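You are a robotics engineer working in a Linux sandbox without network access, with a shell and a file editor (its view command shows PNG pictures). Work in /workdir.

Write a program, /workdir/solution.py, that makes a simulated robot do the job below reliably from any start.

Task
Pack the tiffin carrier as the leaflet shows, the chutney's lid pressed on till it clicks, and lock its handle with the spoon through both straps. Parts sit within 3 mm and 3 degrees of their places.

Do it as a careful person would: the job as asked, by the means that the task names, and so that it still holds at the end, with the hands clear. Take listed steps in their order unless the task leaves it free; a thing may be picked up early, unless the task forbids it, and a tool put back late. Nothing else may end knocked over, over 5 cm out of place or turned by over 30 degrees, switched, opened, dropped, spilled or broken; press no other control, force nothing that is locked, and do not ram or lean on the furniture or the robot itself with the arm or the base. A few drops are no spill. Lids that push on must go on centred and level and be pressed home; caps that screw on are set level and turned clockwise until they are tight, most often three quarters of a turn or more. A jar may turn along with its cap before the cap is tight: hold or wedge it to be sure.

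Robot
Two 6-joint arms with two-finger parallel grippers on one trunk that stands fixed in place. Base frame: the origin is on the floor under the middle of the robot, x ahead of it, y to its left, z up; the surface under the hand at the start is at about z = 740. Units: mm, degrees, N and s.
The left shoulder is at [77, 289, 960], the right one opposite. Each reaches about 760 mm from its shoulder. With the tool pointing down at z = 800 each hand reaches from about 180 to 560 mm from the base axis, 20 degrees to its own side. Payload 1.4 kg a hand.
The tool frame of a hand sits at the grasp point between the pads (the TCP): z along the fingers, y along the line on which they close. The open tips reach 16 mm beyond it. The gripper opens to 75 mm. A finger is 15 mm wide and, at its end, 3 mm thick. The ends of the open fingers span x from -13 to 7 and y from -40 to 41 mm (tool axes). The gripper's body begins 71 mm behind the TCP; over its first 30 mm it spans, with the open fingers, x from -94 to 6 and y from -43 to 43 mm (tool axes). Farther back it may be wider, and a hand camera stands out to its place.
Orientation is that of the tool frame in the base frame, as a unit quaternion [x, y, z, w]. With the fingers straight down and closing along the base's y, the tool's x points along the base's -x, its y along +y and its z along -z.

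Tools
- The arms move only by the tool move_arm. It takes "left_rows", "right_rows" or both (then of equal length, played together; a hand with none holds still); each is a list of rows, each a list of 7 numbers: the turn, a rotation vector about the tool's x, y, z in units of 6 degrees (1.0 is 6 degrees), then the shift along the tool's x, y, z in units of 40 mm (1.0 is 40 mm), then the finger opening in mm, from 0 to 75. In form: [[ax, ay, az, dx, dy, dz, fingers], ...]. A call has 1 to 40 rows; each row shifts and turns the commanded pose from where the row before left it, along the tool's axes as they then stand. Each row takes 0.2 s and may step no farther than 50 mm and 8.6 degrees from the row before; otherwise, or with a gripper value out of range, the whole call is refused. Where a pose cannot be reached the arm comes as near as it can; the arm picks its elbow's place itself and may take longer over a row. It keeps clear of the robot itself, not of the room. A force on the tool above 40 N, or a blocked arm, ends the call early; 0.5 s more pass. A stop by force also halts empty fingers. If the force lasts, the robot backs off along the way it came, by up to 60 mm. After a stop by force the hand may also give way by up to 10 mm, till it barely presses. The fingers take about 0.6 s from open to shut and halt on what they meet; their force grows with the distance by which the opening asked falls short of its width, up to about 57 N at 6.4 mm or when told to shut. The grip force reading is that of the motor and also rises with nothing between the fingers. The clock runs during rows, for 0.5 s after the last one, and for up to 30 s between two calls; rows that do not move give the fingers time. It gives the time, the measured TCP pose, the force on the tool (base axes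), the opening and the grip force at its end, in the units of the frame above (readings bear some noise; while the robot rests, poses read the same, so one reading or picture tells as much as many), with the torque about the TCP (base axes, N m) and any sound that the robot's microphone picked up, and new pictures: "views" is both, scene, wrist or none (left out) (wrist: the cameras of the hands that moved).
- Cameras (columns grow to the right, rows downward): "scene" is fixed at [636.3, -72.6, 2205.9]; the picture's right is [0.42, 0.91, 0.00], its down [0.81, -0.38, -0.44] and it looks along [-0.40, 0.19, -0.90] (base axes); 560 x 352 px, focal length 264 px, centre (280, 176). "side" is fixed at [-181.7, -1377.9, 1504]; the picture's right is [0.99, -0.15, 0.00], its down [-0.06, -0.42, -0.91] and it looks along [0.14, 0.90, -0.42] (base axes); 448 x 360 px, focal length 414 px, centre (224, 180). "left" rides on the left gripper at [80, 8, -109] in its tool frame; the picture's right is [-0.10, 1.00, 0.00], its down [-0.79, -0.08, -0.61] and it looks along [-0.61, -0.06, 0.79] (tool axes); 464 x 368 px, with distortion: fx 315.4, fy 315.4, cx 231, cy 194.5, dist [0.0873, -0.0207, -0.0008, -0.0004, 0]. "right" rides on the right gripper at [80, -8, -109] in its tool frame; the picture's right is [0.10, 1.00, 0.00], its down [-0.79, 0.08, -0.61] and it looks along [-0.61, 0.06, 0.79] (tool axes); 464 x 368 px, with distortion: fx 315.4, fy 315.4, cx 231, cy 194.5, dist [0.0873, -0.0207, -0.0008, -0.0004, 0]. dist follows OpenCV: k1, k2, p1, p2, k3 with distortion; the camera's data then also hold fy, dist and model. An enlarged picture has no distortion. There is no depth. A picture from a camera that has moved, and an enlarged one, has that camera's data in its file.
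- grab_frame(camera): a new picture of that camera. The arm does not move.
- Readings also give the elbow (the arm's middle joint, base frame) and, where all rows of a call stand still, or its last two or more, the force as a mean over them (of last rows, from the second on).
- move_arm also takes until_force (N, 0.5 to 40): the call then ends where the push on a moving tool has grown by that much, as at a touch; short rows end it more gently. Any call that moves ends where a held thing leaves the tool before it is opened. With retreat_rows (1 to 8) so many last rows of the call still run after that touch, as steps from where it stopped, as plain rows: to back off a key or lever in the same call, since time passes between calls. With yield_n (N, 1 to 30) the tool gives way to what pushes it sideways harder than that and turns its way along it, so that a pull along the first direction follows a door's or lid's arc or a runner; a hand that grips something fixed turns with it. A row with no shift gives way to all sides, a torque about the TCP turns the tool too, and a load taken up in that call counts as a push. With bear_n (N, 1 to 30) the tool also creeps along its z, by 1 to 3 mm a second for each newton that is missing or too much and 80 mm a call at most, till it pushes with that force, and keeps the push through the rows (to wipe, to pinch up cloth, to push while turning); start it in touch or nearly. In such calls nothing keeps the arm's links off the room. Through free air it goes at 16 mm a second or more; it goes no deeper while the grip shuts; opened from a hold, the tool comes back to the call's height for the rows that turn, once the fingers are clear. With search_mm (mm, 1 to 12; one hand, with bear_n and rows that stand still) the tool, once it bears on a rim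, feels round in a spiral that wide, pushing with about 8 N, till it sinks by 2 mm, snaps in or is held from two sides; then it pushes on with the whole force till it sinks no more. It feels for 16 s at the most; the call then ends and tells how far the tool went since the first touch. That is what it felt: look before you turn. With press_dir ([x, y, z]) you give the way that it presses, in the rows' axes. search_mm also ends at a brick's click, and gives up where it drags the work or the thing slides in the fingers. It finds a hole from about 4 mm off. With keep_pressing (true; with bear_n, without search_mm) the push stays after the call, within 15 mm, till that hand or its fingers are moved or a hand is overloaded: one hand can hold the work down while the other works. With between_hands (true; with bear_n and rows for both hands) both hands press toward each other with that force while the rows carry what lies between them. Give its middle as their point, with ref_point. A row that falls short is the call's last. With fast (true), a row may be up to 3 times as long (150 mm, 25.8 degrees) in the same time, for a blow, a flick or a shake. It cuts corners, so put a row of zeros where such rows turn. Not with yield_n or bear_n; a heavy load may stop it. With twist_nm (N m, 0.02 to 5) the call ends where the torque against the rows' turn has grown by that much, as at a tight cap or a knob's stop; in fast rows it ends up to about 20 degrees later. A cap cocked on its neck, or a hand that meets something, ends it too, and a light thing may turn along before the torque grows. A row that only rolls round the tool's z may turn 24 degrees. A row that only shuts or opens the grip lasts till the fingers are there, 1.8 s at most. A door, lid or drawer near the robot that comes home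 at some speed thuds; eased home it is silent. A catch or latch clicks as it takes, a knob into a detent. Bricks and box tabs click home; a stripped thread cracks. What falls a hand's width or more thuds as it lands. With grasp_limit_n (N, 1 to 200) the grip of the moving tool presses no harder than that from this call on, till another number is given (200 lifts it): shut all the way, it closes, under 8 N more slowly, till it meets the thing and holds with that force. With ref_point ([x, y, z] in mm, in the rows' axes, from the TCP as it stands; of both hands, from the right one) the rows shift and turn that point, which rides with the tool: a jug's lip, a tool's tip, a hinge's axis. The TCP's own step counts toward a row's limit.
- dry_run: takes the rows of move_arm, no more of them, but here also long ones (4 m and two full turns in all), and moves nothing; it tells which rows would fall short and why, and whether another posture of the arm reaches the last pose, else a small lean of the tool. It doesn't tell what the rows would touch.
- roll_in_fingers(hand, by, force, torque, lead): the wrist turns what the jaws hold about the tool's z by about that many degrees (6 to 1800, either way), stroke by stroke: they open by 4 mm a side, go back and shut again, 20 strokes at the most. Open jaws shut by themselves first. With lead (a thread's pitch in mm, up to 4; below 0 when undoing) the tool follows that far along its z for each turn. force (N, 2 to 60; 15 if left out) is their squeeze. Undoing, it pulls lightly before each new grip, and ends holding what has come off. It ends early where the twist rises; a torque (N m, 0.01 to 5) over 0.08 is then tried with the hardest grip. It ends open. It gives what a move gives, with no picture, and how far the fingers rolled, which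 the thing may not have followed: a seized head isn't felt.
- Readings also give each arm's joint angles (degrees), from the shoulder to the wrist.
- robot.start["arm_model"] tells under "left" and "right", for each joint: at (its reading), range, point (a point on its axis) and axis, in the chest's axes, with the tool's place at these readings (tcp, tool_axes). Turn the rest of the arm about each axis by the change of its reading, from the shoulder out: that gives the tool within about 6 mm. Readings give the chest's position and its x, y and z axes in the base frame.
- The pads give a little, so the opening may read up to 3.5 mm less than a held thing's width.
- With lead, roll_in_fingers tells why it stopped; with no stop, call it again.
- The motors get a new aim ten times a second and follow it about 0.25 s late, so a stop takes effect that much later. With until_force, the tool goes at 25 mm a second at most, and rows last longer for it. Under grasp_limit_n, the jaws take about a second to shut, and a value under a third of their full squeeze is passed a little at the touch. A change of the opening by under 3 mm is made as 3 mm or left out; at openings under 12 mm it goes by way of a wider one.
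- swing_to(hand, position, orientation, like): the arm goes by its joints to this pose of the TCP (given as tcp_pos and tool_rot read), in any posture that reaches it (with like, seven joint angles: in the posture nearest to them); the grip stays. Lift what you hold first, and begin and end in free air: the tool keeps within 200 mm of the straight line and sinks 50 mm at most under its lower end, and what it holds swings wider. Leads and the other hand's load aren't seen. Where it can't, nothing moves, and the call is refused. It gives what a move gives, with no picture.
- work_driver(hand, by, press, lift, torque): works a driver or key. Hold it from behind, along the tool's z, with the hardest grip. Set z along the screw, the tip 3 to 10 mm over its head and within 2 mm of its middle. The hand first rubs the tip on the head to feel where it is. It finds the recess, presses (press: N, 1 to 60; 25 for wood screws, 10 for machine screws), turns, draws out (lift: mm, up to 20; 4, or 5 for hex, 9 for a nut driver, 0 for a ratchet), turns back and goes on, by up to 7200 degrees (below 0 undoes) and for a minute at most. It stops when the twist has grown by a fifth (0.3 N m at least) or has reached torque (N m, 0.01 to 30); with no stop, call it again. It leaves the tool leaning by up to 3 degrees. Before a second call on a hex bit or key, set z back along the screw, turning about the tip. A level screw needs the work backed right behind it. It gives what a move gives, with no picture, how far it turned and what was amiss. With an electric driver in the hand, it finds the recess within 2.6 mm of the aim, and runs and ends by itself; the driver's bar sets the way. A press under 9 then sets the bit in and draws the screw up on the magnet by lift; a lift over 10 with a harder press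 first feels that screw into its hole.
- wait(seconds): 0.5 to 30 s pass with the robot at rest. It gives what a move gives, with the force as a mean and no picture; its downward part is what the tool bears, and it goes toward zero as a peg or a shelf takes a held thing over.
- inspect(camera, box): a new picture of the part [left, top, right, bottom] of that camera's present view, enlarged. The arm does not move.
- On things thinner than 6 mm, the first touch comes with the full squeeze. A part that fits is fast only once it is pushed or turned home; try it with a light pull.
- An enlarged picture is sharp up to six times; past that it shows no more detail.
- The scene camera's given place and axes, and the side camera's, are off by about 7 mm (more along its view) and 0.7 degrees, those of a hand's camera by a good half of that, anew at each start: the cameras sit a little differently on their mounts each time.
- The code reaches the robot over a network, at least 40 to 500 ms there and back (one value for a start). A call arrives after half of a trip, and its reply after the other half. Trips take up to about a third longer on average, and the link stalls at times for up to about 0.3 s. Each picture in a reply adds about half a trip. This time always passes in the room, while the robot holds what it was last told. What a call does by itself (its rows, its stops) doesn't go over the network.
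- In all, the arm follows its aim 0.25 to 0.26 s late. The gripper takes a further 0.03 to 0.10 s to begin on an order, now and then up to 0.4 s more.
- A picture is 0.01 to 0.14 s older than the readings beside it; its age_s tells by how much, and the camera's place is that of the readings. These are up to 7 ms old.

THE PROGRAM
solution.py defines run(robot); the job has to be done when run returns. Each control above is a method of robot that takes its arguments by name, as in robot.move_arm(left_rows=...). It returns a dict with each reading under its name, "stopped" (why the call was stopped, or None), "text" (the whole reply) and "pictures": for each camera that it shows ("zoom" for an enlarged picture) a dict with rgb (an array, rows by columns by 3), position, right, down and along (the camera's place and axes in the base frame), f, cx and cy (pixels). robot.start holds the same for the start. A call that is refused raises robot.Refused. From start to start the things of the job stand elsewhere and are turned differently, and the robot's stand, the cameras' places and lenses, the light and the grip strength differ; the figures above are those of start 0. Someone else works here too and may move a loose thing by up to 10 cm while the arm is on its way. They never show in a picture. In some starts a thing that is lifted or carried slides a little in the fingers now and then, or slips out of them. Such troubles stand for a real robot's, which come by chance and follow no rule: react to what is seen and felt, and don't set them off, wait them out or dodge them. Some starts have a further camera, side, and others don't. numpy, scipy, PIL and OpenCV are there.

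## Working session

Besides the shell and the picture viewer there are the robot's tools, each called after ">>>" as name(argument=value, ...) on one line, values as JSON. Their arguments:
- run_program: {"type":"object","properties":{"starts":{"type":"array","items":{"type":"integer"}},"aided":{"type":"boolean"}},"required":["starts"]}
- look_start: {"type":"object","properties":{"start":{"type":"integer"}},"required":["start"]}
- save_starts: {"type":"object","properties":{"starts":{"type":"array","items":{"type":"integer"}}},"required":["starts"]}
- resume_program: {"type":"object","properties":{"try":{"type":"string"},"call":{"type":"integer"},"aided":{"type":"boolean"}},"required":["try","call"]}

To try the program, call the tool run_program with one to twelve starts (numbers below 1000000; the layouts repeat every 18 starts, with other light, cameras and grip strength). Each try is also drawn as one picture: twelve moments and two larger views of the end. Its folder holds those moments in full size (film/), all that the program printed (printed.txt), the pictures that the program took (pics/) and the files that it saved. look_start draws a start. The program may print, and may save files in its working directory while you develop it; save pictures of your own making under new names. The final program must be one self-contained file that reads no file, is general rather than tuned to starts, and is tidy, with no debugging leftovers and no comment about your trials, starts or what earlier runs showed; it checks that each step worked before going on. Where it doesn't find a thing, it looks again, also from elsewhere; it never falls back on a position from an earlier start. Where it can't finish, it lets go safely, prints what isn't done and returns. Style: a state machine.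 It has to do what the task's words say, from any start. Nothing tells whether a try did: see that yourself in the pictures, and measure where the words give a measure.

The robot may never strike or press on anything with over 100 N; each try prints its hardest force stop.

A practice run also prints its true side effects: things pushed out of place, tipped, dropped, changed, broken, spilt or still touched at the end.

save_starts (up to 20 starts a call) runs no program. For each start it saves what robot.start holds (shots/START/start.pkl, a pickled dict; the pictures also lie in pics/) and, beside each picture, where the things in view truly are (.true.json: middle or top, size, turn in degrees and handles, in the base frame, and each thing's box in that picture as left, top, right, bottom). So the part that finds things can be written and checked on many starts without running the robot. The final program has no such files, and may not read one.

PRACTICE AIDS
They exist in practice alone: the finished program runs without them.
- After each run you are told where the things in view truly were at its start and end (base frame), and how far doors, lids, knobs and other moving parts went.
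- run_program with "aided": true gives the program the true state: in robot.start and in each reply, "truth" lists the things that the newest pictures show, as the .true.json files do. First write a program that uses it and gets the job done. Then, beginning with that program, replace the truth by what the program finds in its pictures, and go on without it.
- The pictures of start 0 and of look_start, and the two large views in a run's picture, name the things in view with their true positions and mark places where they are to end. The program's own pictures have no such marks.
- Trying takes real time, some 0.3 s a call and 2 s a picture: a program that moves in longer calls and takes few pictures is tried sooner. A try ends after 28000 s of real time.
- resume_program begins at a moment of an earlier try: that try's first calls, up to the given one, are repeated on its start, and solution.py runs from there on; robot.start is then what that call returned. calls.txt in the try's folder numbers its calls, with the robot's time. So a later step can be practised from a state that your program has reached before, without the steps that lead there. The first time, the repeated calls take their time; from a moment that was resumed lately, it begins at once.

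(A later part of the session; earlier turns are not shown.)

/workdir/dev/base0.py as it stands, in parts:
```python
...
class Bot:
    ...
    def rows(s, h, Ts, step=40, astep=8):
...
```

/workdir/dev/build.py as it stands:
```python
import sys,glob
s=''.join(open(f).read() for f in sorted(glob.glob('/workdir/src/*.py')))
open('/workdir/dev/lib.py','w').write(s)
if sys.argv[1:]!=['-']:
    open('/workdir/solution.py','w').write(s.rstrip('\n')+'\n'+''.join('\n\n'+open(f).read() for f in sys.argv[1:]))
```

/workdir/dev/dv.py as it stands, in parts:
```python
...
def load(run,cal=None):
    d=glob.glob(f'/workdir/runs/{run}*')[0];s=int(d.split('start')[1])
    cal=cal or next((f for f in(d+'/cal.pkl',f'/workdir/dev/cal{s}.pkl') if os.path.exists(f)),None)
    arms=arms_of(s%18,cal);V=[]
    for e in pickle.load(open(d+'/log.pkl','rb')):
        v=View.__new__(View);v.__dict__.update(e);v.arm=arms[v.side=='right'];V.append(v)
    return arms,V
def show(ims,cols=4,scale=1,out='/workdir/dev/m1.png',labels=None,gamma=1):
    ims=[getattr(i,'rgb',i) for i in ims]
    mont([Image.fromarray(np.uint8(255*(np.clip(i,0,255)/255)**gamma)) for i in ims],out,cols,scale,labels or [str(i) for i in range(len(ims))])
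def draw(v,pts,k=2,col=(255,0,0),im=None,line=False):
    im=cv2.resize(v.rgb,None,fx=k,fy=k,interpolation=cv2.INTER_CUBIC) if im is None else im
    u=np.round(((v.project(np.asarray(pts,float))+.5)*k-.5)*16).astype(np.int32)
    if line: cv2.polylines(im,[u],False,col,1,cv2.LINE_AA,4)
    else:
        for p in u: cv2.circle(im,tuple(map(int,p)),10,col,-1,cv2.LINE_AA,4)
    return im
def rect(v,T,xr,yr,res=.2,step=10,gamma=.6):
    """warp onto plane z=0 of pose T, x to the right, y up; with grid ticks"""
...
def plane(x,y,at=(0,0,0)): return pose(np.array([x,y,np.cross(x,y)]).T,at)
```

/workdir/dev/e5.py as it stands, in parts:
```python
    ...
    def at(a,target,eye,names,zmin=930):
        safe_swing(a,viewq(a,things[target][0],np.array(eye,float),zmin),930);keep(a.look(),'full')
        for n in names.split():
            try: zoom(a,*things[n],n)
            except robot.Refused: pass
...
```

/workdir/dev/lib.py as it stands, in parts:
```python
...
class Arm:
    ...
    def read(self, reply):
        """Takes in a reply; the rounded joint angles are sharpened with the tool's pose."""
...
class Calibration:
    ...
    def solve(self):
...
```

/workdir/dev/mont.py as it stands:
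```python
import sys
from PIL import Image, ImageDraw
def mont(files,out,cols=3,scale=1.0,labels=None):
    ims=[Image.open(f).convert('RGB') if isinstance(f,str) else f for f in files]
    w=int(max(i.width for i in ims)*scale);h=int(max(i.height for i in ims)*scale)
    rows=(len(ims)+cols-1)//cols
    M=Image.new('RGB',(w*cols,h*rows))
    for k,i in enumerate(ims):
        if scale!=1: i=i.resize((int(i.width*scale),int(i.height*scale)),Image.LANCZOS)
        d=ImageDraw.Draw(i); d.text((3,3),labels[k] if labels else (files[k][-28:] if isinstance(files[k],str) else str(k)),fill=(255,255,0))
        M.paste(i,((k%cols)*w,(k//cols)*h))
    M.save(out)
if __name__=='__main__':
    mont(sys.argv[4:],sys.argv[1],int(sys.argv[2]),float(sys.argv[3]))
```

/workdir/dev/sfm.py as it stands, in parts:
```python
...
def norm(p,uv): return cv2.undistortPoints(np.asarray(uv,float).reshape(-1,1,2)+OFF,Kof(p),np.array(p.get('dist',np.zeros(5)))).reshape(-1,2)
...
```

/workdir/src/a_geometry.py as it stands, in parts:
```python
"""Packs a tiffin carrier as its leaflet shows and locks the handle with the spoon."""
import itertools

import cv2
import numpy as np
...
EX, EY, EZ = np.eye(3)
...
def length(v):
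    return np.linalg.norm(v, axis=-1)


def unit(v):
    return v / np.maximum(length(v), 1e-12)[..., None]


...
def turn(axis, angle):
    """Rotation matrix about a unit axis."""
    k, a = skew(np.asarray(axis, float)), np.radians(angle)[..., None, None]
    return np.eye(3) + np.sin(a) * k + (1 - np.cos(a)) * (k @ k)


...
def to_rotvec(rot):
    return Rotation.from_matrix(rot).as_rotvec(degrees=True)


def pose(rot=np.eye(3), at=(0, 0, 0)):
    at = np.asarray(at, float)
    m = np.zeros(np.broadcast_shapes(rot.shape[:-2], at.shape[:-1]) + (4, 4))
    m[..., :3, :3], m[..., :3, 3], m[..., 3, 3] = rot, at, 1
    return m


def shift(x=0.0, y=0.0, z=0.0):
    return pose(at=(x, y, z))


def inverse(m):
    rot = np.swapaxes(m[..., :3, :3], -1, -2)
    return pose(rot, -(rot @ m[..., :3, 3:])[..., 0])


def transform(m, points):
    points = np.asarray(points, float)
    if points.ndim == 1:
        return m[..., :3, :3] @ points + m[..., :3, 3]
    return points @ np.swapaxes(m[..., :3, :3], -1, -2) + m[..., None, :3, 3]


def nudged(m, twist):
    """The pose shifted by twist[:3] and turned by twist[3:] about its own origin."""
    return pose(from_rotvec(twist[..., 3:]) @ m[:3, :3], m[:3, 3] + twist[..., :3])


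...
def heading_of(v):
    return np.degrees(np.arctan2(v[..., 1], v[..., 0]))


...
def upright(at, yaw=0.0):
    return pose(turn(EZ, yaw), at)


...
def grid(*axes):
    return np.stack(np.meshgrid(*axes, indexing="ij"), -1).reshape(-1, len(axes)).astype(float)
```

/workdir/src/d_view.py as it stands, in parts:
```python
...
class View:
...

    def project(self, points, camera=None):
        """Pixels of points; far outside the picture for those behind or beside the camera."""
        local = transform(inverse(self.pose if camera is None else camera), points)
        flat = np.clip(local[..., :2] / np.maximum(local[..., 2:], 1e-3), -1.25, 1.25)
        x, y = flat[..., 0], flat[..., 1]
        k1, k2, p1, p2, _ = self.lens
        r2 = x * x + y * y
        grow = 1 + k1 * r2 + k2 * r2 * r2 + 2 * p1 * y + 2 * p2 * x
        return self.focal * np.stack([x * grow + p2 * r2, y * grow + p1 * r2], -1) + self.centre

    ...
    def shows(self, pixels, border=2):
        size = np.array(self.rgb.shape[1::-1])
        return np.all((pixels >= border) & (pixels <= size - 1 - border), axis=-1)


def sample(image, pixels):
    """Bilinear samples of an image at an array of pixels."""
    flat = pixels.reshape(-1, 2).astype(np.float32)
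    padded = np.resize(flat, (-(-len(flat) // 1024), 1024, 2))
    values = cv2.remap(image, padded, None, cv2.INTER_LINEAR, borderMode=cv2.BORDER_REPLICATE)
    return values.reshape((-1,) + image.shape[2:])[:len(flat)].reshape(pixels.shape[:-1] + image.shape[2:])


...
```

View /workdir/dev/m1.png

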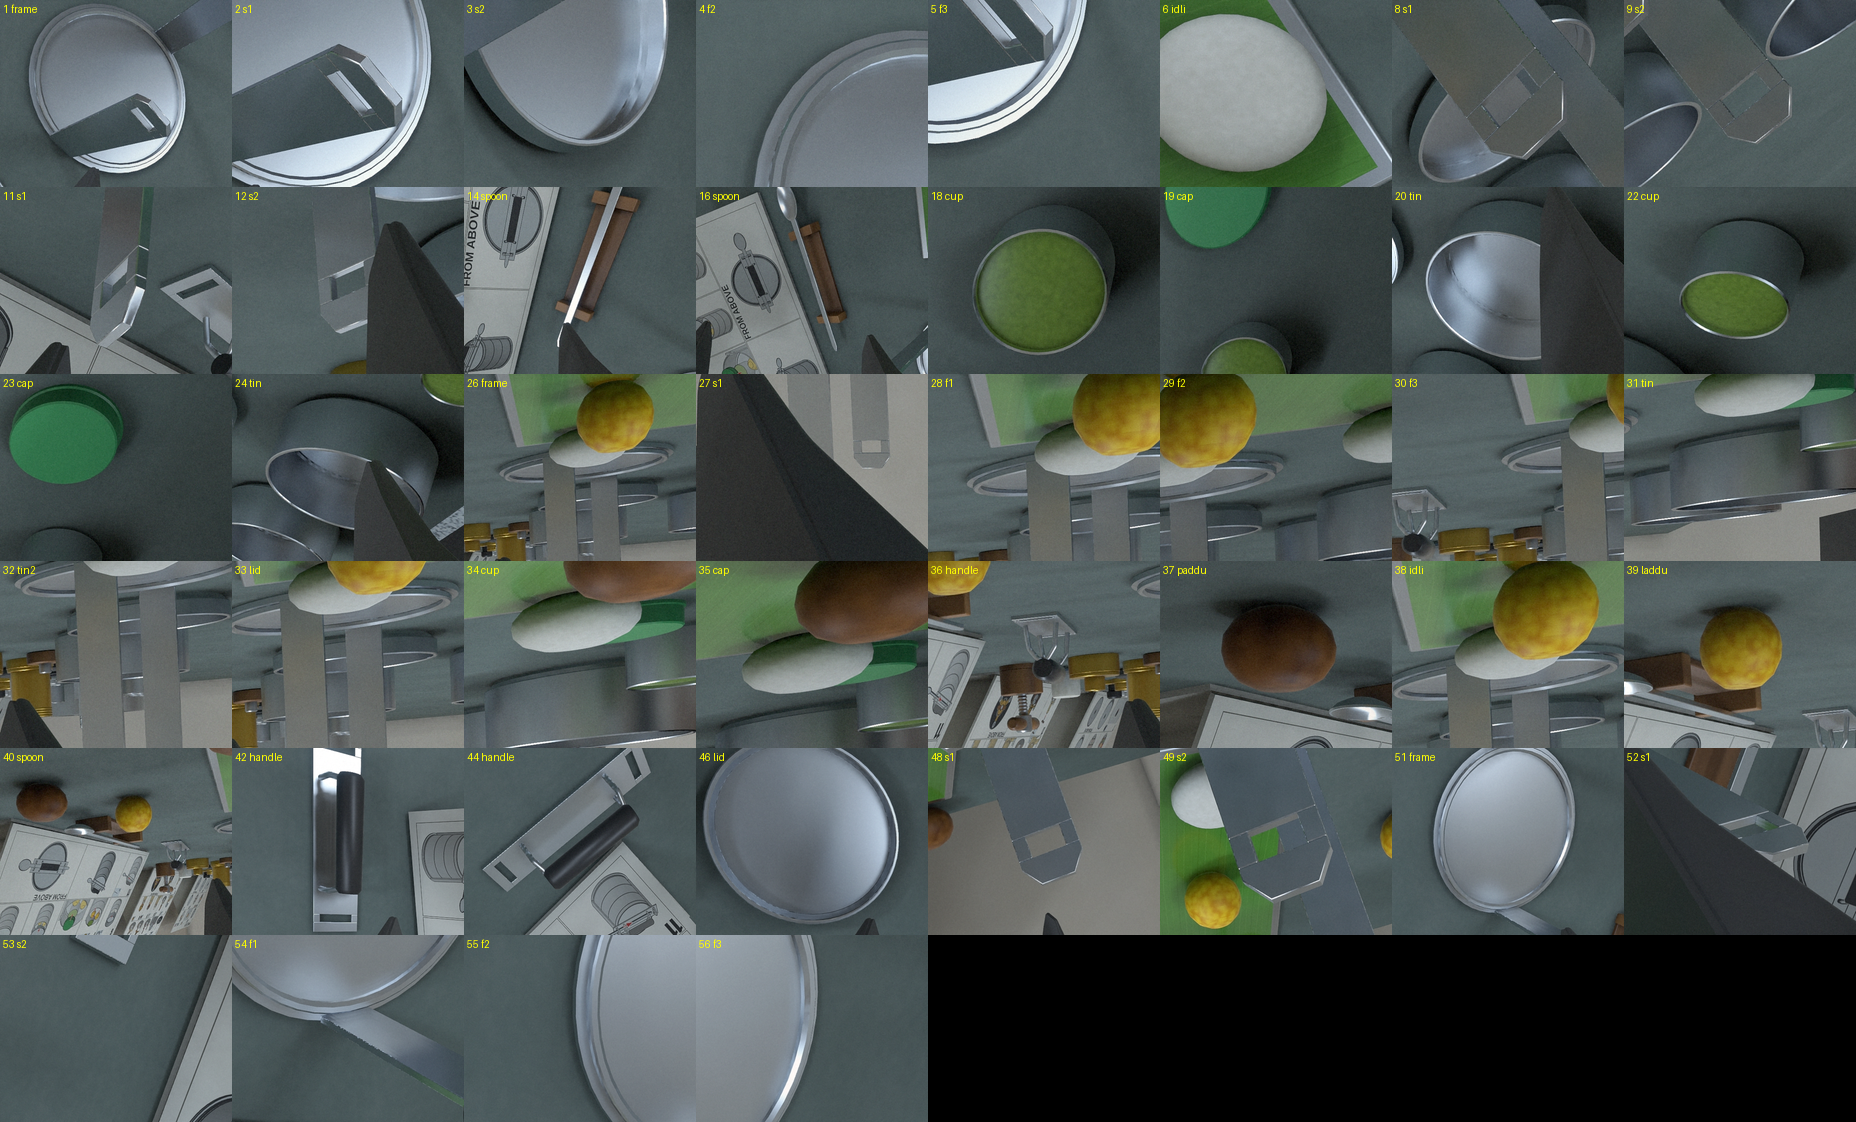

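```bash
cd /workdir && cat > src/b_shapes.py <<'E'
# ----------------------------------------------------------------------------------------------
# Shapes: solids for clearances and outlines for finding things. Origins are under their middles.
# ----------------------------------------------------------------------------------------------

def around(count):
    angles = np.linspace(0, 2 * np.pi, count, endpoint=False)
    return np.c_[np.cos(angles), np.sin(angles), np.zeros(count)]


def along(a, b, spacing):
    count = max(1, round(length(np.subtract(b, a)) / spacing))
    return np.linspace(a, b, 2 * count + 1)[1::2]


class Shape:
    """rings: (inner radius, outer radius, foot, top); boxes: (corner, corner); rods: (end, end,
    radius); balls: (middle, radii). Sharp edges are circles: (radius, height) and lines: corners."""

    def __init__(self, name, rings=(), boxes=(), rods=(), balls=(), circles=(), lines=(), spacing=4):
        self.name, self.rings = name, rings
        self.boxes = [np.sort(np.array(box, float), axis=0) for box in boxes]
        self.rods = [(np.array(a, float), np.array(b, float), radius) for a, b, radius in rods]
        self.balls = [np.array(ball, float) for ball in balls]
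        self.edges = []
        for radius, z in circles:
            spokes = around(int(32 + radius))
            self.edges.append((radius * spokes + z * EZ, np.cross(EZ, spokes)))
        for a, b in (pair for line in lines for pair in itertools.pairwise(np.array(line, float))):
            self.edges.append((along(a, b, spacing * np.clip(length(b - a) / 40, 0.4, 2)), unit(b - a)))
        skin = [outer * around(int(8 + outer)) + z * EZ for _, outer, foot, top in rings
                for z in np.linspace(foot, top, 2 + int((top - foot) / 12))]
        skin += [grid(*(np.linspace(a, b, 2 + int((b - a) / 9)) for a, b in box.T)) for box in self.boxes]
        skin += [along(a, b, 8) + radius * way for a, b, radius in self.rods for way in (EY, -EY, EZ)]
        globe = unit(grid(*[[-1, -0.4, 0.4, 1]] * 3))
        self.skin = np.vstack(skin + [middle + radii * np.r_[globe, [-EZ]] for middle, radii in self.balls])
        self.middle = (self.skin.min(0) + self.skin.max(0)) / 2
        self.size, self.top = length(self.skin - self.middle).max(), self.skin[:, 2].max()
        self.radius = length(self.skin[:, :2]).max()

    def distance(self, points):
        """Signed distance of points from the solid."""
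        def beyond(*excess):
            return np.sqrt(sum(np.maximum(e, 0) ** 2 for e in excess)) + np.minimum(np.max(excess, 0), 0)

        x, y, z = np.moveaxis(points, -1, 0)
        r, gaps = np.hypot(x, y), []
        for inner, outer, foot, top in self.rings:
            gaps.append(beyond(np.maximum((inner or -outer) - r, r - outer), np.maximum(foot - z, z - top)))
        for box in self.boxes:
            gaps.append(beyond(*(np.maximum(a - v, v - b) for v, (a, b) in zip((x, y, z), box.T))))
        for a, b, radius in self.rods:
            way = unit(b - a)
            s = (points - a) @ way
            gaps.append(beyond(length(points - a - s[..., None] * way) - radius, np.maximum(-s, s - length(b - a))))
        for middle, radii in self.balls:
            scaled = (points - middle) / radii + 1e-9
            level = length(scaled)
            gaps.append(level * (level - 1) / length(scaled / radii))
        return np.min(gaps, axis=0)

    def outline(self, eye):
        """Points on the edges and silhouettes as seen from the eye, with their tangents."""
        parts = list(self.edges)
        for a, b, radius in self.rods:
            side = radius * unit(np.cross(b - a, eye - a))
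            parts += [(along(a, b, 4) + way * side, unit(b - a)) for way in (1, -1)]
        for middle, radii in self.balls:
            toward = (eye - middle) / radii
            far, first = length(toward), unit(np.cross(toward, [1, 0.01, 0]))
            spokes = around(64)[:, :2] @ [first, np.cross(toward / far, first)]
            rim = toward / far**2 + np.sqrt(1 - far**-2) * spokes
            parts.append((middle + radii * rim, unit(radii * np.cross(toward, spokes))))
        return np.vstack([p for p, _ in parts]), np.vstack([t + 0 * p for p, t in parts])


def both_ends(items):
    """Corners or ends of items at +x, and their mirror images at -x."""
    return [[np.multiply(p, [way, 1, 1]) if np.ndim(p) else p for p in item] for way in (1, -1) for item in items]


class Thing:
    """A shape at a pose."""

    def __init__(self, shape, at):
        self.shape, self.pose = shape, at

    @property
    def middle(self):
        return transform(self.pose, self.shape.middle)

    def distance(self, points):
        return self.shape.distance((points - self.pose[:3, 3]) @ self.pose[:3, :3])


def gap_to(things, points, most):
    """Distance of each point from the nearest of the things, up to a most."""
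    gaps = np.full(points.shape[:-1], float(most))
    squares = np.einsum("...i,...i", points, points)
    for thing in things:
        middle = thing.middle
        near = squares - 2 * points @ middle + middle @ middle < (thing.shape.size + most) ** 2
        if near.any():
            gaps[near] = np.minimum(gaps[near], thing.distance(points[near]))
    return gaps


def in_sight(things, points, eye):
    """Which points the eye sees past the things."""
    ways, ends = unit(eye - points), length(eye - points)
    gone, clear = np.full(ends.shape, 0.6), np.ones(ends.shape, bool)
    for count in range(36):
        going = clear & (gone < ends)
        gaps = gap_to(things, (points + gone[..., None] * ways)[going], 40)
        clear[going] = gaps > -0.12
        gone[going] += np.maximum(gaps + 0.3, 0.6 + 0.03 * count)
    return clear


E
cat > src/bb_parts.py <<'E'
STRAP_X, STRAP_HALF = 63.5, 1.5


def strap_face(x):
    return [[(x, -11, 8), (x, -11, 150), (x, -11, 162), (x, -5, 168), (x, 5, 168), (x, 11, 162), (x, 11, 150), (x, 11, 8)],
            [(x, -6, 150), (x, -6, 158), (x, 6, 158), (x, 6, 150), (x, -6, 150)]]


FRAME = Shape("frame", rings=[(0, 65, 0, 3), (58.5, 61, 0, 7)],
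              boxes=both_ends([[(62, -11, 0), (65, 11, 150)], [(62, -11, 0), (65, -6, 162)], [(62, 6, 0), (65, 11, 162)],
                               [(62, -8, 158), (65, 8, 165)], [(62, -5, 158), (65, 5, 168)]]),
              circles=[(65, 3)], lines=both_ends(strap_face(62) + strap_face(65)))
TIN = Shape("tin", rings=[(0, 57, 0, 1.5), (58.5, 60, 4, 47)], circles=[(60, 47), (58.5, 47)])
LID = Shape("lid", rings=[(0, 57, 0, 1.5), (58.5, 60, 4, 17)], circles=[(60, 17), (58.5, 17)])
CUP = Shape("chutney cup", rings=[(0, 22, 0, 24), (21, 22, 0, 28)], circles=[(22, 28), (21, 28)])
CAP = Shape("chutney lid", rings=[(0, 24, 0, 11)], circles=[(24, 11), (24, 0)])
PADDU = Shape("paddu", balls=[[(0, 0, 13), (19.6, 19.6, 13)]])
IDLI = Shape("idli", balls=[[(0, 0, 10), (22.6, 22.6, 10)]])
LADDU = Shape("laddu", balls=[[(0, 0, 15), (16.7, 16.7, 16.5)]])
HANDLE = Shape("handle", boxes=[[(-74.5, -17, 0), (74.5, 17, 3)]], rods=[[(-40, 0, 38), (40, 0, 38), 9]],
               lines=both_ends([[(0, -17, 3), (74.5, -17, 3), (74.5, 17, 3), (0, 17, 3)],
                                [(60.2, -12.4, 3), (66.8, -12.4, 3), (66.8, 12.4, 3), (60.2, 12.4, 3), (60.2, -12.4, 3)]]))

# Sections of a finger: z, x of its back and front, y of its pad and outside from the pad's end.
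FINGER = np.array([[16, -6, 6.3, 0, 2], [0, -20, 6.5, 0, 5], [-9, -28, 6.8, 0, 6.5], [-20, -38, 7.2, 0.6, 11],
                   [-30, -47, 7.6, 1.2, 15.5], [-40, -59, 8, 1.8, 20], [-48, -76, 8.4, 2.4, 23.5],
                   [-53, -94, 8.6, 2.7, 26], [-70, -94, 9, 3, 26]])


def finger_corners(opening):
    """Corners by finger, section and corner."""
    z, back, front, pad, outside = FINGER.T
    corners = np.stack([np.c_[x, y + opening / 2, z] for x, y in
                        [(back, pad), (front, pad), (front, outside), (back, outside)]], 1)
    return np.array([corners, corners * [1, -1, 1]])


E
cat > src/e_fit.py <<'E'
def past_hand(view, margin):
    """Mask of the pixels that the camera's own hand does not cover."""
    mask = np.ones(view.rgb.shape[:2], np.uint8)
    solids = [finger[i:i + 2] for finger in finger_corners(view.width) for i in range(len(FINGER) - 1)]
    for corners in solids + [grid([-94, 9], [-64, 64], [-63, -90])]:
        pixels = view.project(transform(view.hand, corners.reshape(-1, 3)))
        cv2.fillConvexPoly(mask, cv2.convexHull(np.int32(pixels)), 0)
    return cv2.erode(mask, np.ones((2 * margin + 1,) * 2, np.uint8)) > 0


# ----------------------------------------------------------------------------------------------
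# Fitting outlines to pictures
# ----------------------------------------------------------------------------------------------

class EdgeProfiles:
    """Edge strength across each visible point of a thing's outline, in some views.

    The unknowns are the thing's shift and its turn about a pivot, in units of their spread."""

    def __init__(self, shape, at, views, spread, pivot, others, reach):
        rows, self.outline = [], []
        for view in views:
            eye = view.pose[:3, 3]
            points, tangents = shape.outline(transform(inverse(at), eye))
            points, tangents = transform(at, points), tangents @ at[:3, :3].T
            pixels = view.project(points)
            seen = view.shows(pixels, 4) & (sample(view.free, pixels) > 0.99)
            seen[seen] = in_sight([Thing(shape, at), *others], points[seen], eye)
            self.outline.append(len(points))
            points, tangents, pixels = points[seen], tangents[seen], pixels[seen]
            ways = unit(view.project(points + 0.1 * tangents) - pixels)
            normals = ways[:, ::-1] * [1, -1]
            by_shift = np.stack([np.sum((view.project(points + 0.1 * e) - pixels) * normals, 1) * 10
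                                 for e in np.eye(3)], 1)
            motion = np.c_[by_shift, np.radians(np.cross(points - pivot, by_shift))] * spread
            rows.append((view, pixels, ways, normals, motion))
        self.motion = np.vstack([row[-1] for row in rows])
        self.half = int(np.clip(reach * length(self.motion).max(initial=0), 0, 110)) + 8
        across, beside = np.arange(-self.half - 1, self.half + 2), np.arange(-3, 4, 1.5)
        strengths = []
        for view, pixels, ways, normals, _ in rows:
            spots = pixels[:, None] + normals[:, None] * across[:, None]
            colours = np.mean([sample(view.smooth, spots + s * ways[:, None]) for s in beside], axis=0)
            usable = view.shows(spots) & (sample(view.free, spots) > 0.99)
            strengths.append(length(colours[:, 2:] - colours[:, :-2]) * usable[:, 1:-1] / view.grain)
        slope = np.vstack(strengths)
        before, after = np.roll(slope, 1, 1), np.roll(slope, -1, 1)
        self.peaks = np.where((slope > before) & (slope >= after), slope**2 / (slope**2 + 25), 0)
        self.peaks *= (slope > 2.2) * (0.6 + 0.4 * slope / (slope + 15))
        bend = np.minimum(before + after - 2 * slope, -1e-6)
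        self.offsets = across[1:-1] + np.clip((before - after) / (2 * bend), -0.5, 0.5)

    def search(self, rng):
        """The unknowns that bring most points near edges, by narrowing down random guesses."""
        guesses, blur = rng.uniform(-2, 2, (2500, 6)), np.inf
        starts = np.arange(len(self.peaks)) * self.peaks.shape[1] + self.half
        for _ in range(9):
            moves = guesses @ self.motion.T
            blur = np.clip(0.16 * np.median(moves.std(0)), 0.8, blur)
            field = ndimage.gaussian_filter1d(ndimage.maximum_filter1d(self.peaks, 2 * int(blur) + 1), blur)
            scores = field.ravel()[starts + np.clip(np.rint(moves), -self.half, self.half).astype(int)].mean(1)
            best = guesses[np.argsort(-scores * (1 - 0.004 * np.sum(guesses**2, 1)))[:40]]
            parents, first, second = best[rng.integers(0, 40, (3, 700))]
            guesses = np.r_[best, parents + 0.45 * (first - second)]
        return best[0]

    def nearest(self, values, tolerance):
        """For each point its miss of the best edge close by, and that edge's worth."""
        misses = self.offsets - (self.motion @ values)[:, None]
        worth = self.peaks * np.exp(-0.5 * (misses / tolerance) ** 2)
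        index = np.arange(len(worth)), worth.argmax(1)
        return misses[index], worth[index]

    def refine(self, values, prior, tolerances):
        for tolerance in tolerances:
            misses, worth = self.nearest(values, tolerance)
            weighted = self.motion.T * worth * min(1, 60 / len(worth))
            self.normal = weighted @ self.motion + np.eye(6)
            values = values + np.linalg.solve(self.normal, weighted @ misses + prior - values)
        return values


class Fit:
    """A shape's pose in some views, sought within twice the spread (mm and degrees) of a guess.

    support is the share of its visible outline that lies on edges, and doubt is the pose's spread."""

    def __init__(self, shape, guess, views, spread, others=(), pivot=None):
        spread = np.maximum(spread, 1e-3)
        pivot = transform(guess, shape.middle) if pivot is None else pivot
        self.pose, self.support, self.doubt, self.seen = guess, 0.0, spread, 0.0
        total, rng = np.zeros(6), np.random.default_rng(0)
        for reach in (3, 0, 0):
            edges = EdgeProfiles(shape, self.pose, views, spread, pivot, others, reach)
            self.seen = len(edges.peaks) / np.mean(edges.outline)
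            if len(edges.peaks) < 12:
                self.support = 0.0
                return
            values = edges.refine(edges.search(rng) if reach else np.zeros(6), -total, (2, 2, 1.5, 1.5, 1.2, 1.2))
            total, twist = total + values, values * spread
            self.pose = nudged(shift(*pivot), twist) @ shift(*-pivot) @ self.pose
            pivot = pivot + twist[:3]
            self.support = np.mean(edges.nearest(values, 1.2)[1] > 0.12)
            self.doubt = spread * np.sqrt(np.diag(np.linalg.inv(edges.normal)))


E
python3 - <<'E'
s=open('src/d_view.py').read()
s=s.replace('''    def project(self, points, camera=None):''','''    @cached_property
    def free(self):
        return past_hand(self, int(2 + self.focal / 130)).astype(np.float32)

    @cached_property
    def smooth(self):
        return cv2.GaussianBlur(self.rgb.astype(np.float32), (0, 0), 0.7)

    @cached_property
    def grain(self):
        """The edge strength that noise alone gives."""
        strips = cv2.blur(self.smooth, (1, 7))
        return max(0.8, np.percentile(length(strips[:, 2:] - strips[:, :-2]), 35))

    def project(self, points, camera=None):''')
s=s.replace('''    padded = np.resize(flat, (-(-len(flat) // 1024), 1024, 2))''','''    padded = np.resize(flat, (len(flat) // 1024 + 1, 1024, 2))''')
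open('src/d_view.py','w').write(s)
s=open('src/a_geometry.py').read()
s=s.replace("import itertools\n","import itertools\nfrom functools import cached_property\n")
s=s.replace("    return np.linalg.norm(v, axis=-1)",'    return np.sqrt(np.einsum("...i,...i", v, v))')
open('src/a_geometry.py','w').write(s)
E
python3 dev/build.py -; cat >> dev/dv.py <<'E'
def overlay(v,shape,T,k=1.5,others=(),im=None,col=(255,0,0)):
    p,_=shape.outline(transform(inverse(T),v.pose[:3,3]));p=transform(T,p)
    return draw(v,p[in_sight([Thing(shape,T),*others],p,v.pose[:3,3])],k,col,im)
def say(f,n=''): print(n,f.pose[:3,3],to_rotvec(f.pose[:3,:3]@turn(EZ,-heading_of(f.pose[:3,0])))[:2],round(heading_of(f.pose[:3,0]),2),'sup %.2f seen %.2f'%(f.support,f.seen),f.doubt)
E
export OMP_NUM_THREADS=1 OPENBLAS_NUM_THREADS=1; python3 - <<'E'
import sys; sys.path.insert(0,'dev')
from dv import *
arms,V=load('010')
t=time.time();f=Fit(FRAME,upright([400,45,740],-77.),[V[i] for i in(1,2,8,9,11,48,49,51)],[3,3,2,.3,.3,1]);say(f);print(time.time()-t)
F=f.pose;pickle.dump(F,open('/tmp/F.pkl','wb'))
ims=[rect(V[i],F@plane(EY,EZ,(x,0,0)),(-15,15),(142,172),.065,2) for i,x in((8,65),(9,-62),(48,62),(49,-65))]
ims+=[rect(V[i],F@plane(EX,EY,(0,0,168)),(x-15,x+15),(-15,15),.065,2) for i,x in((2,63),(11,63))]
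ims+=[rect(V[i],F@plane(EY,EZ),r,(-12,18),.065,2) for i,r in((29,(-72,-42)),(30,(42,72)))]
show(ims,4)
E
```

```text
 [399.58  46.96 738.87] [0.13 0.09] -76.85 sup 0.84 seen 2.25 [0.06 0.09 0.07 0.04 0.05 0.04]
0.3513631820678711
```

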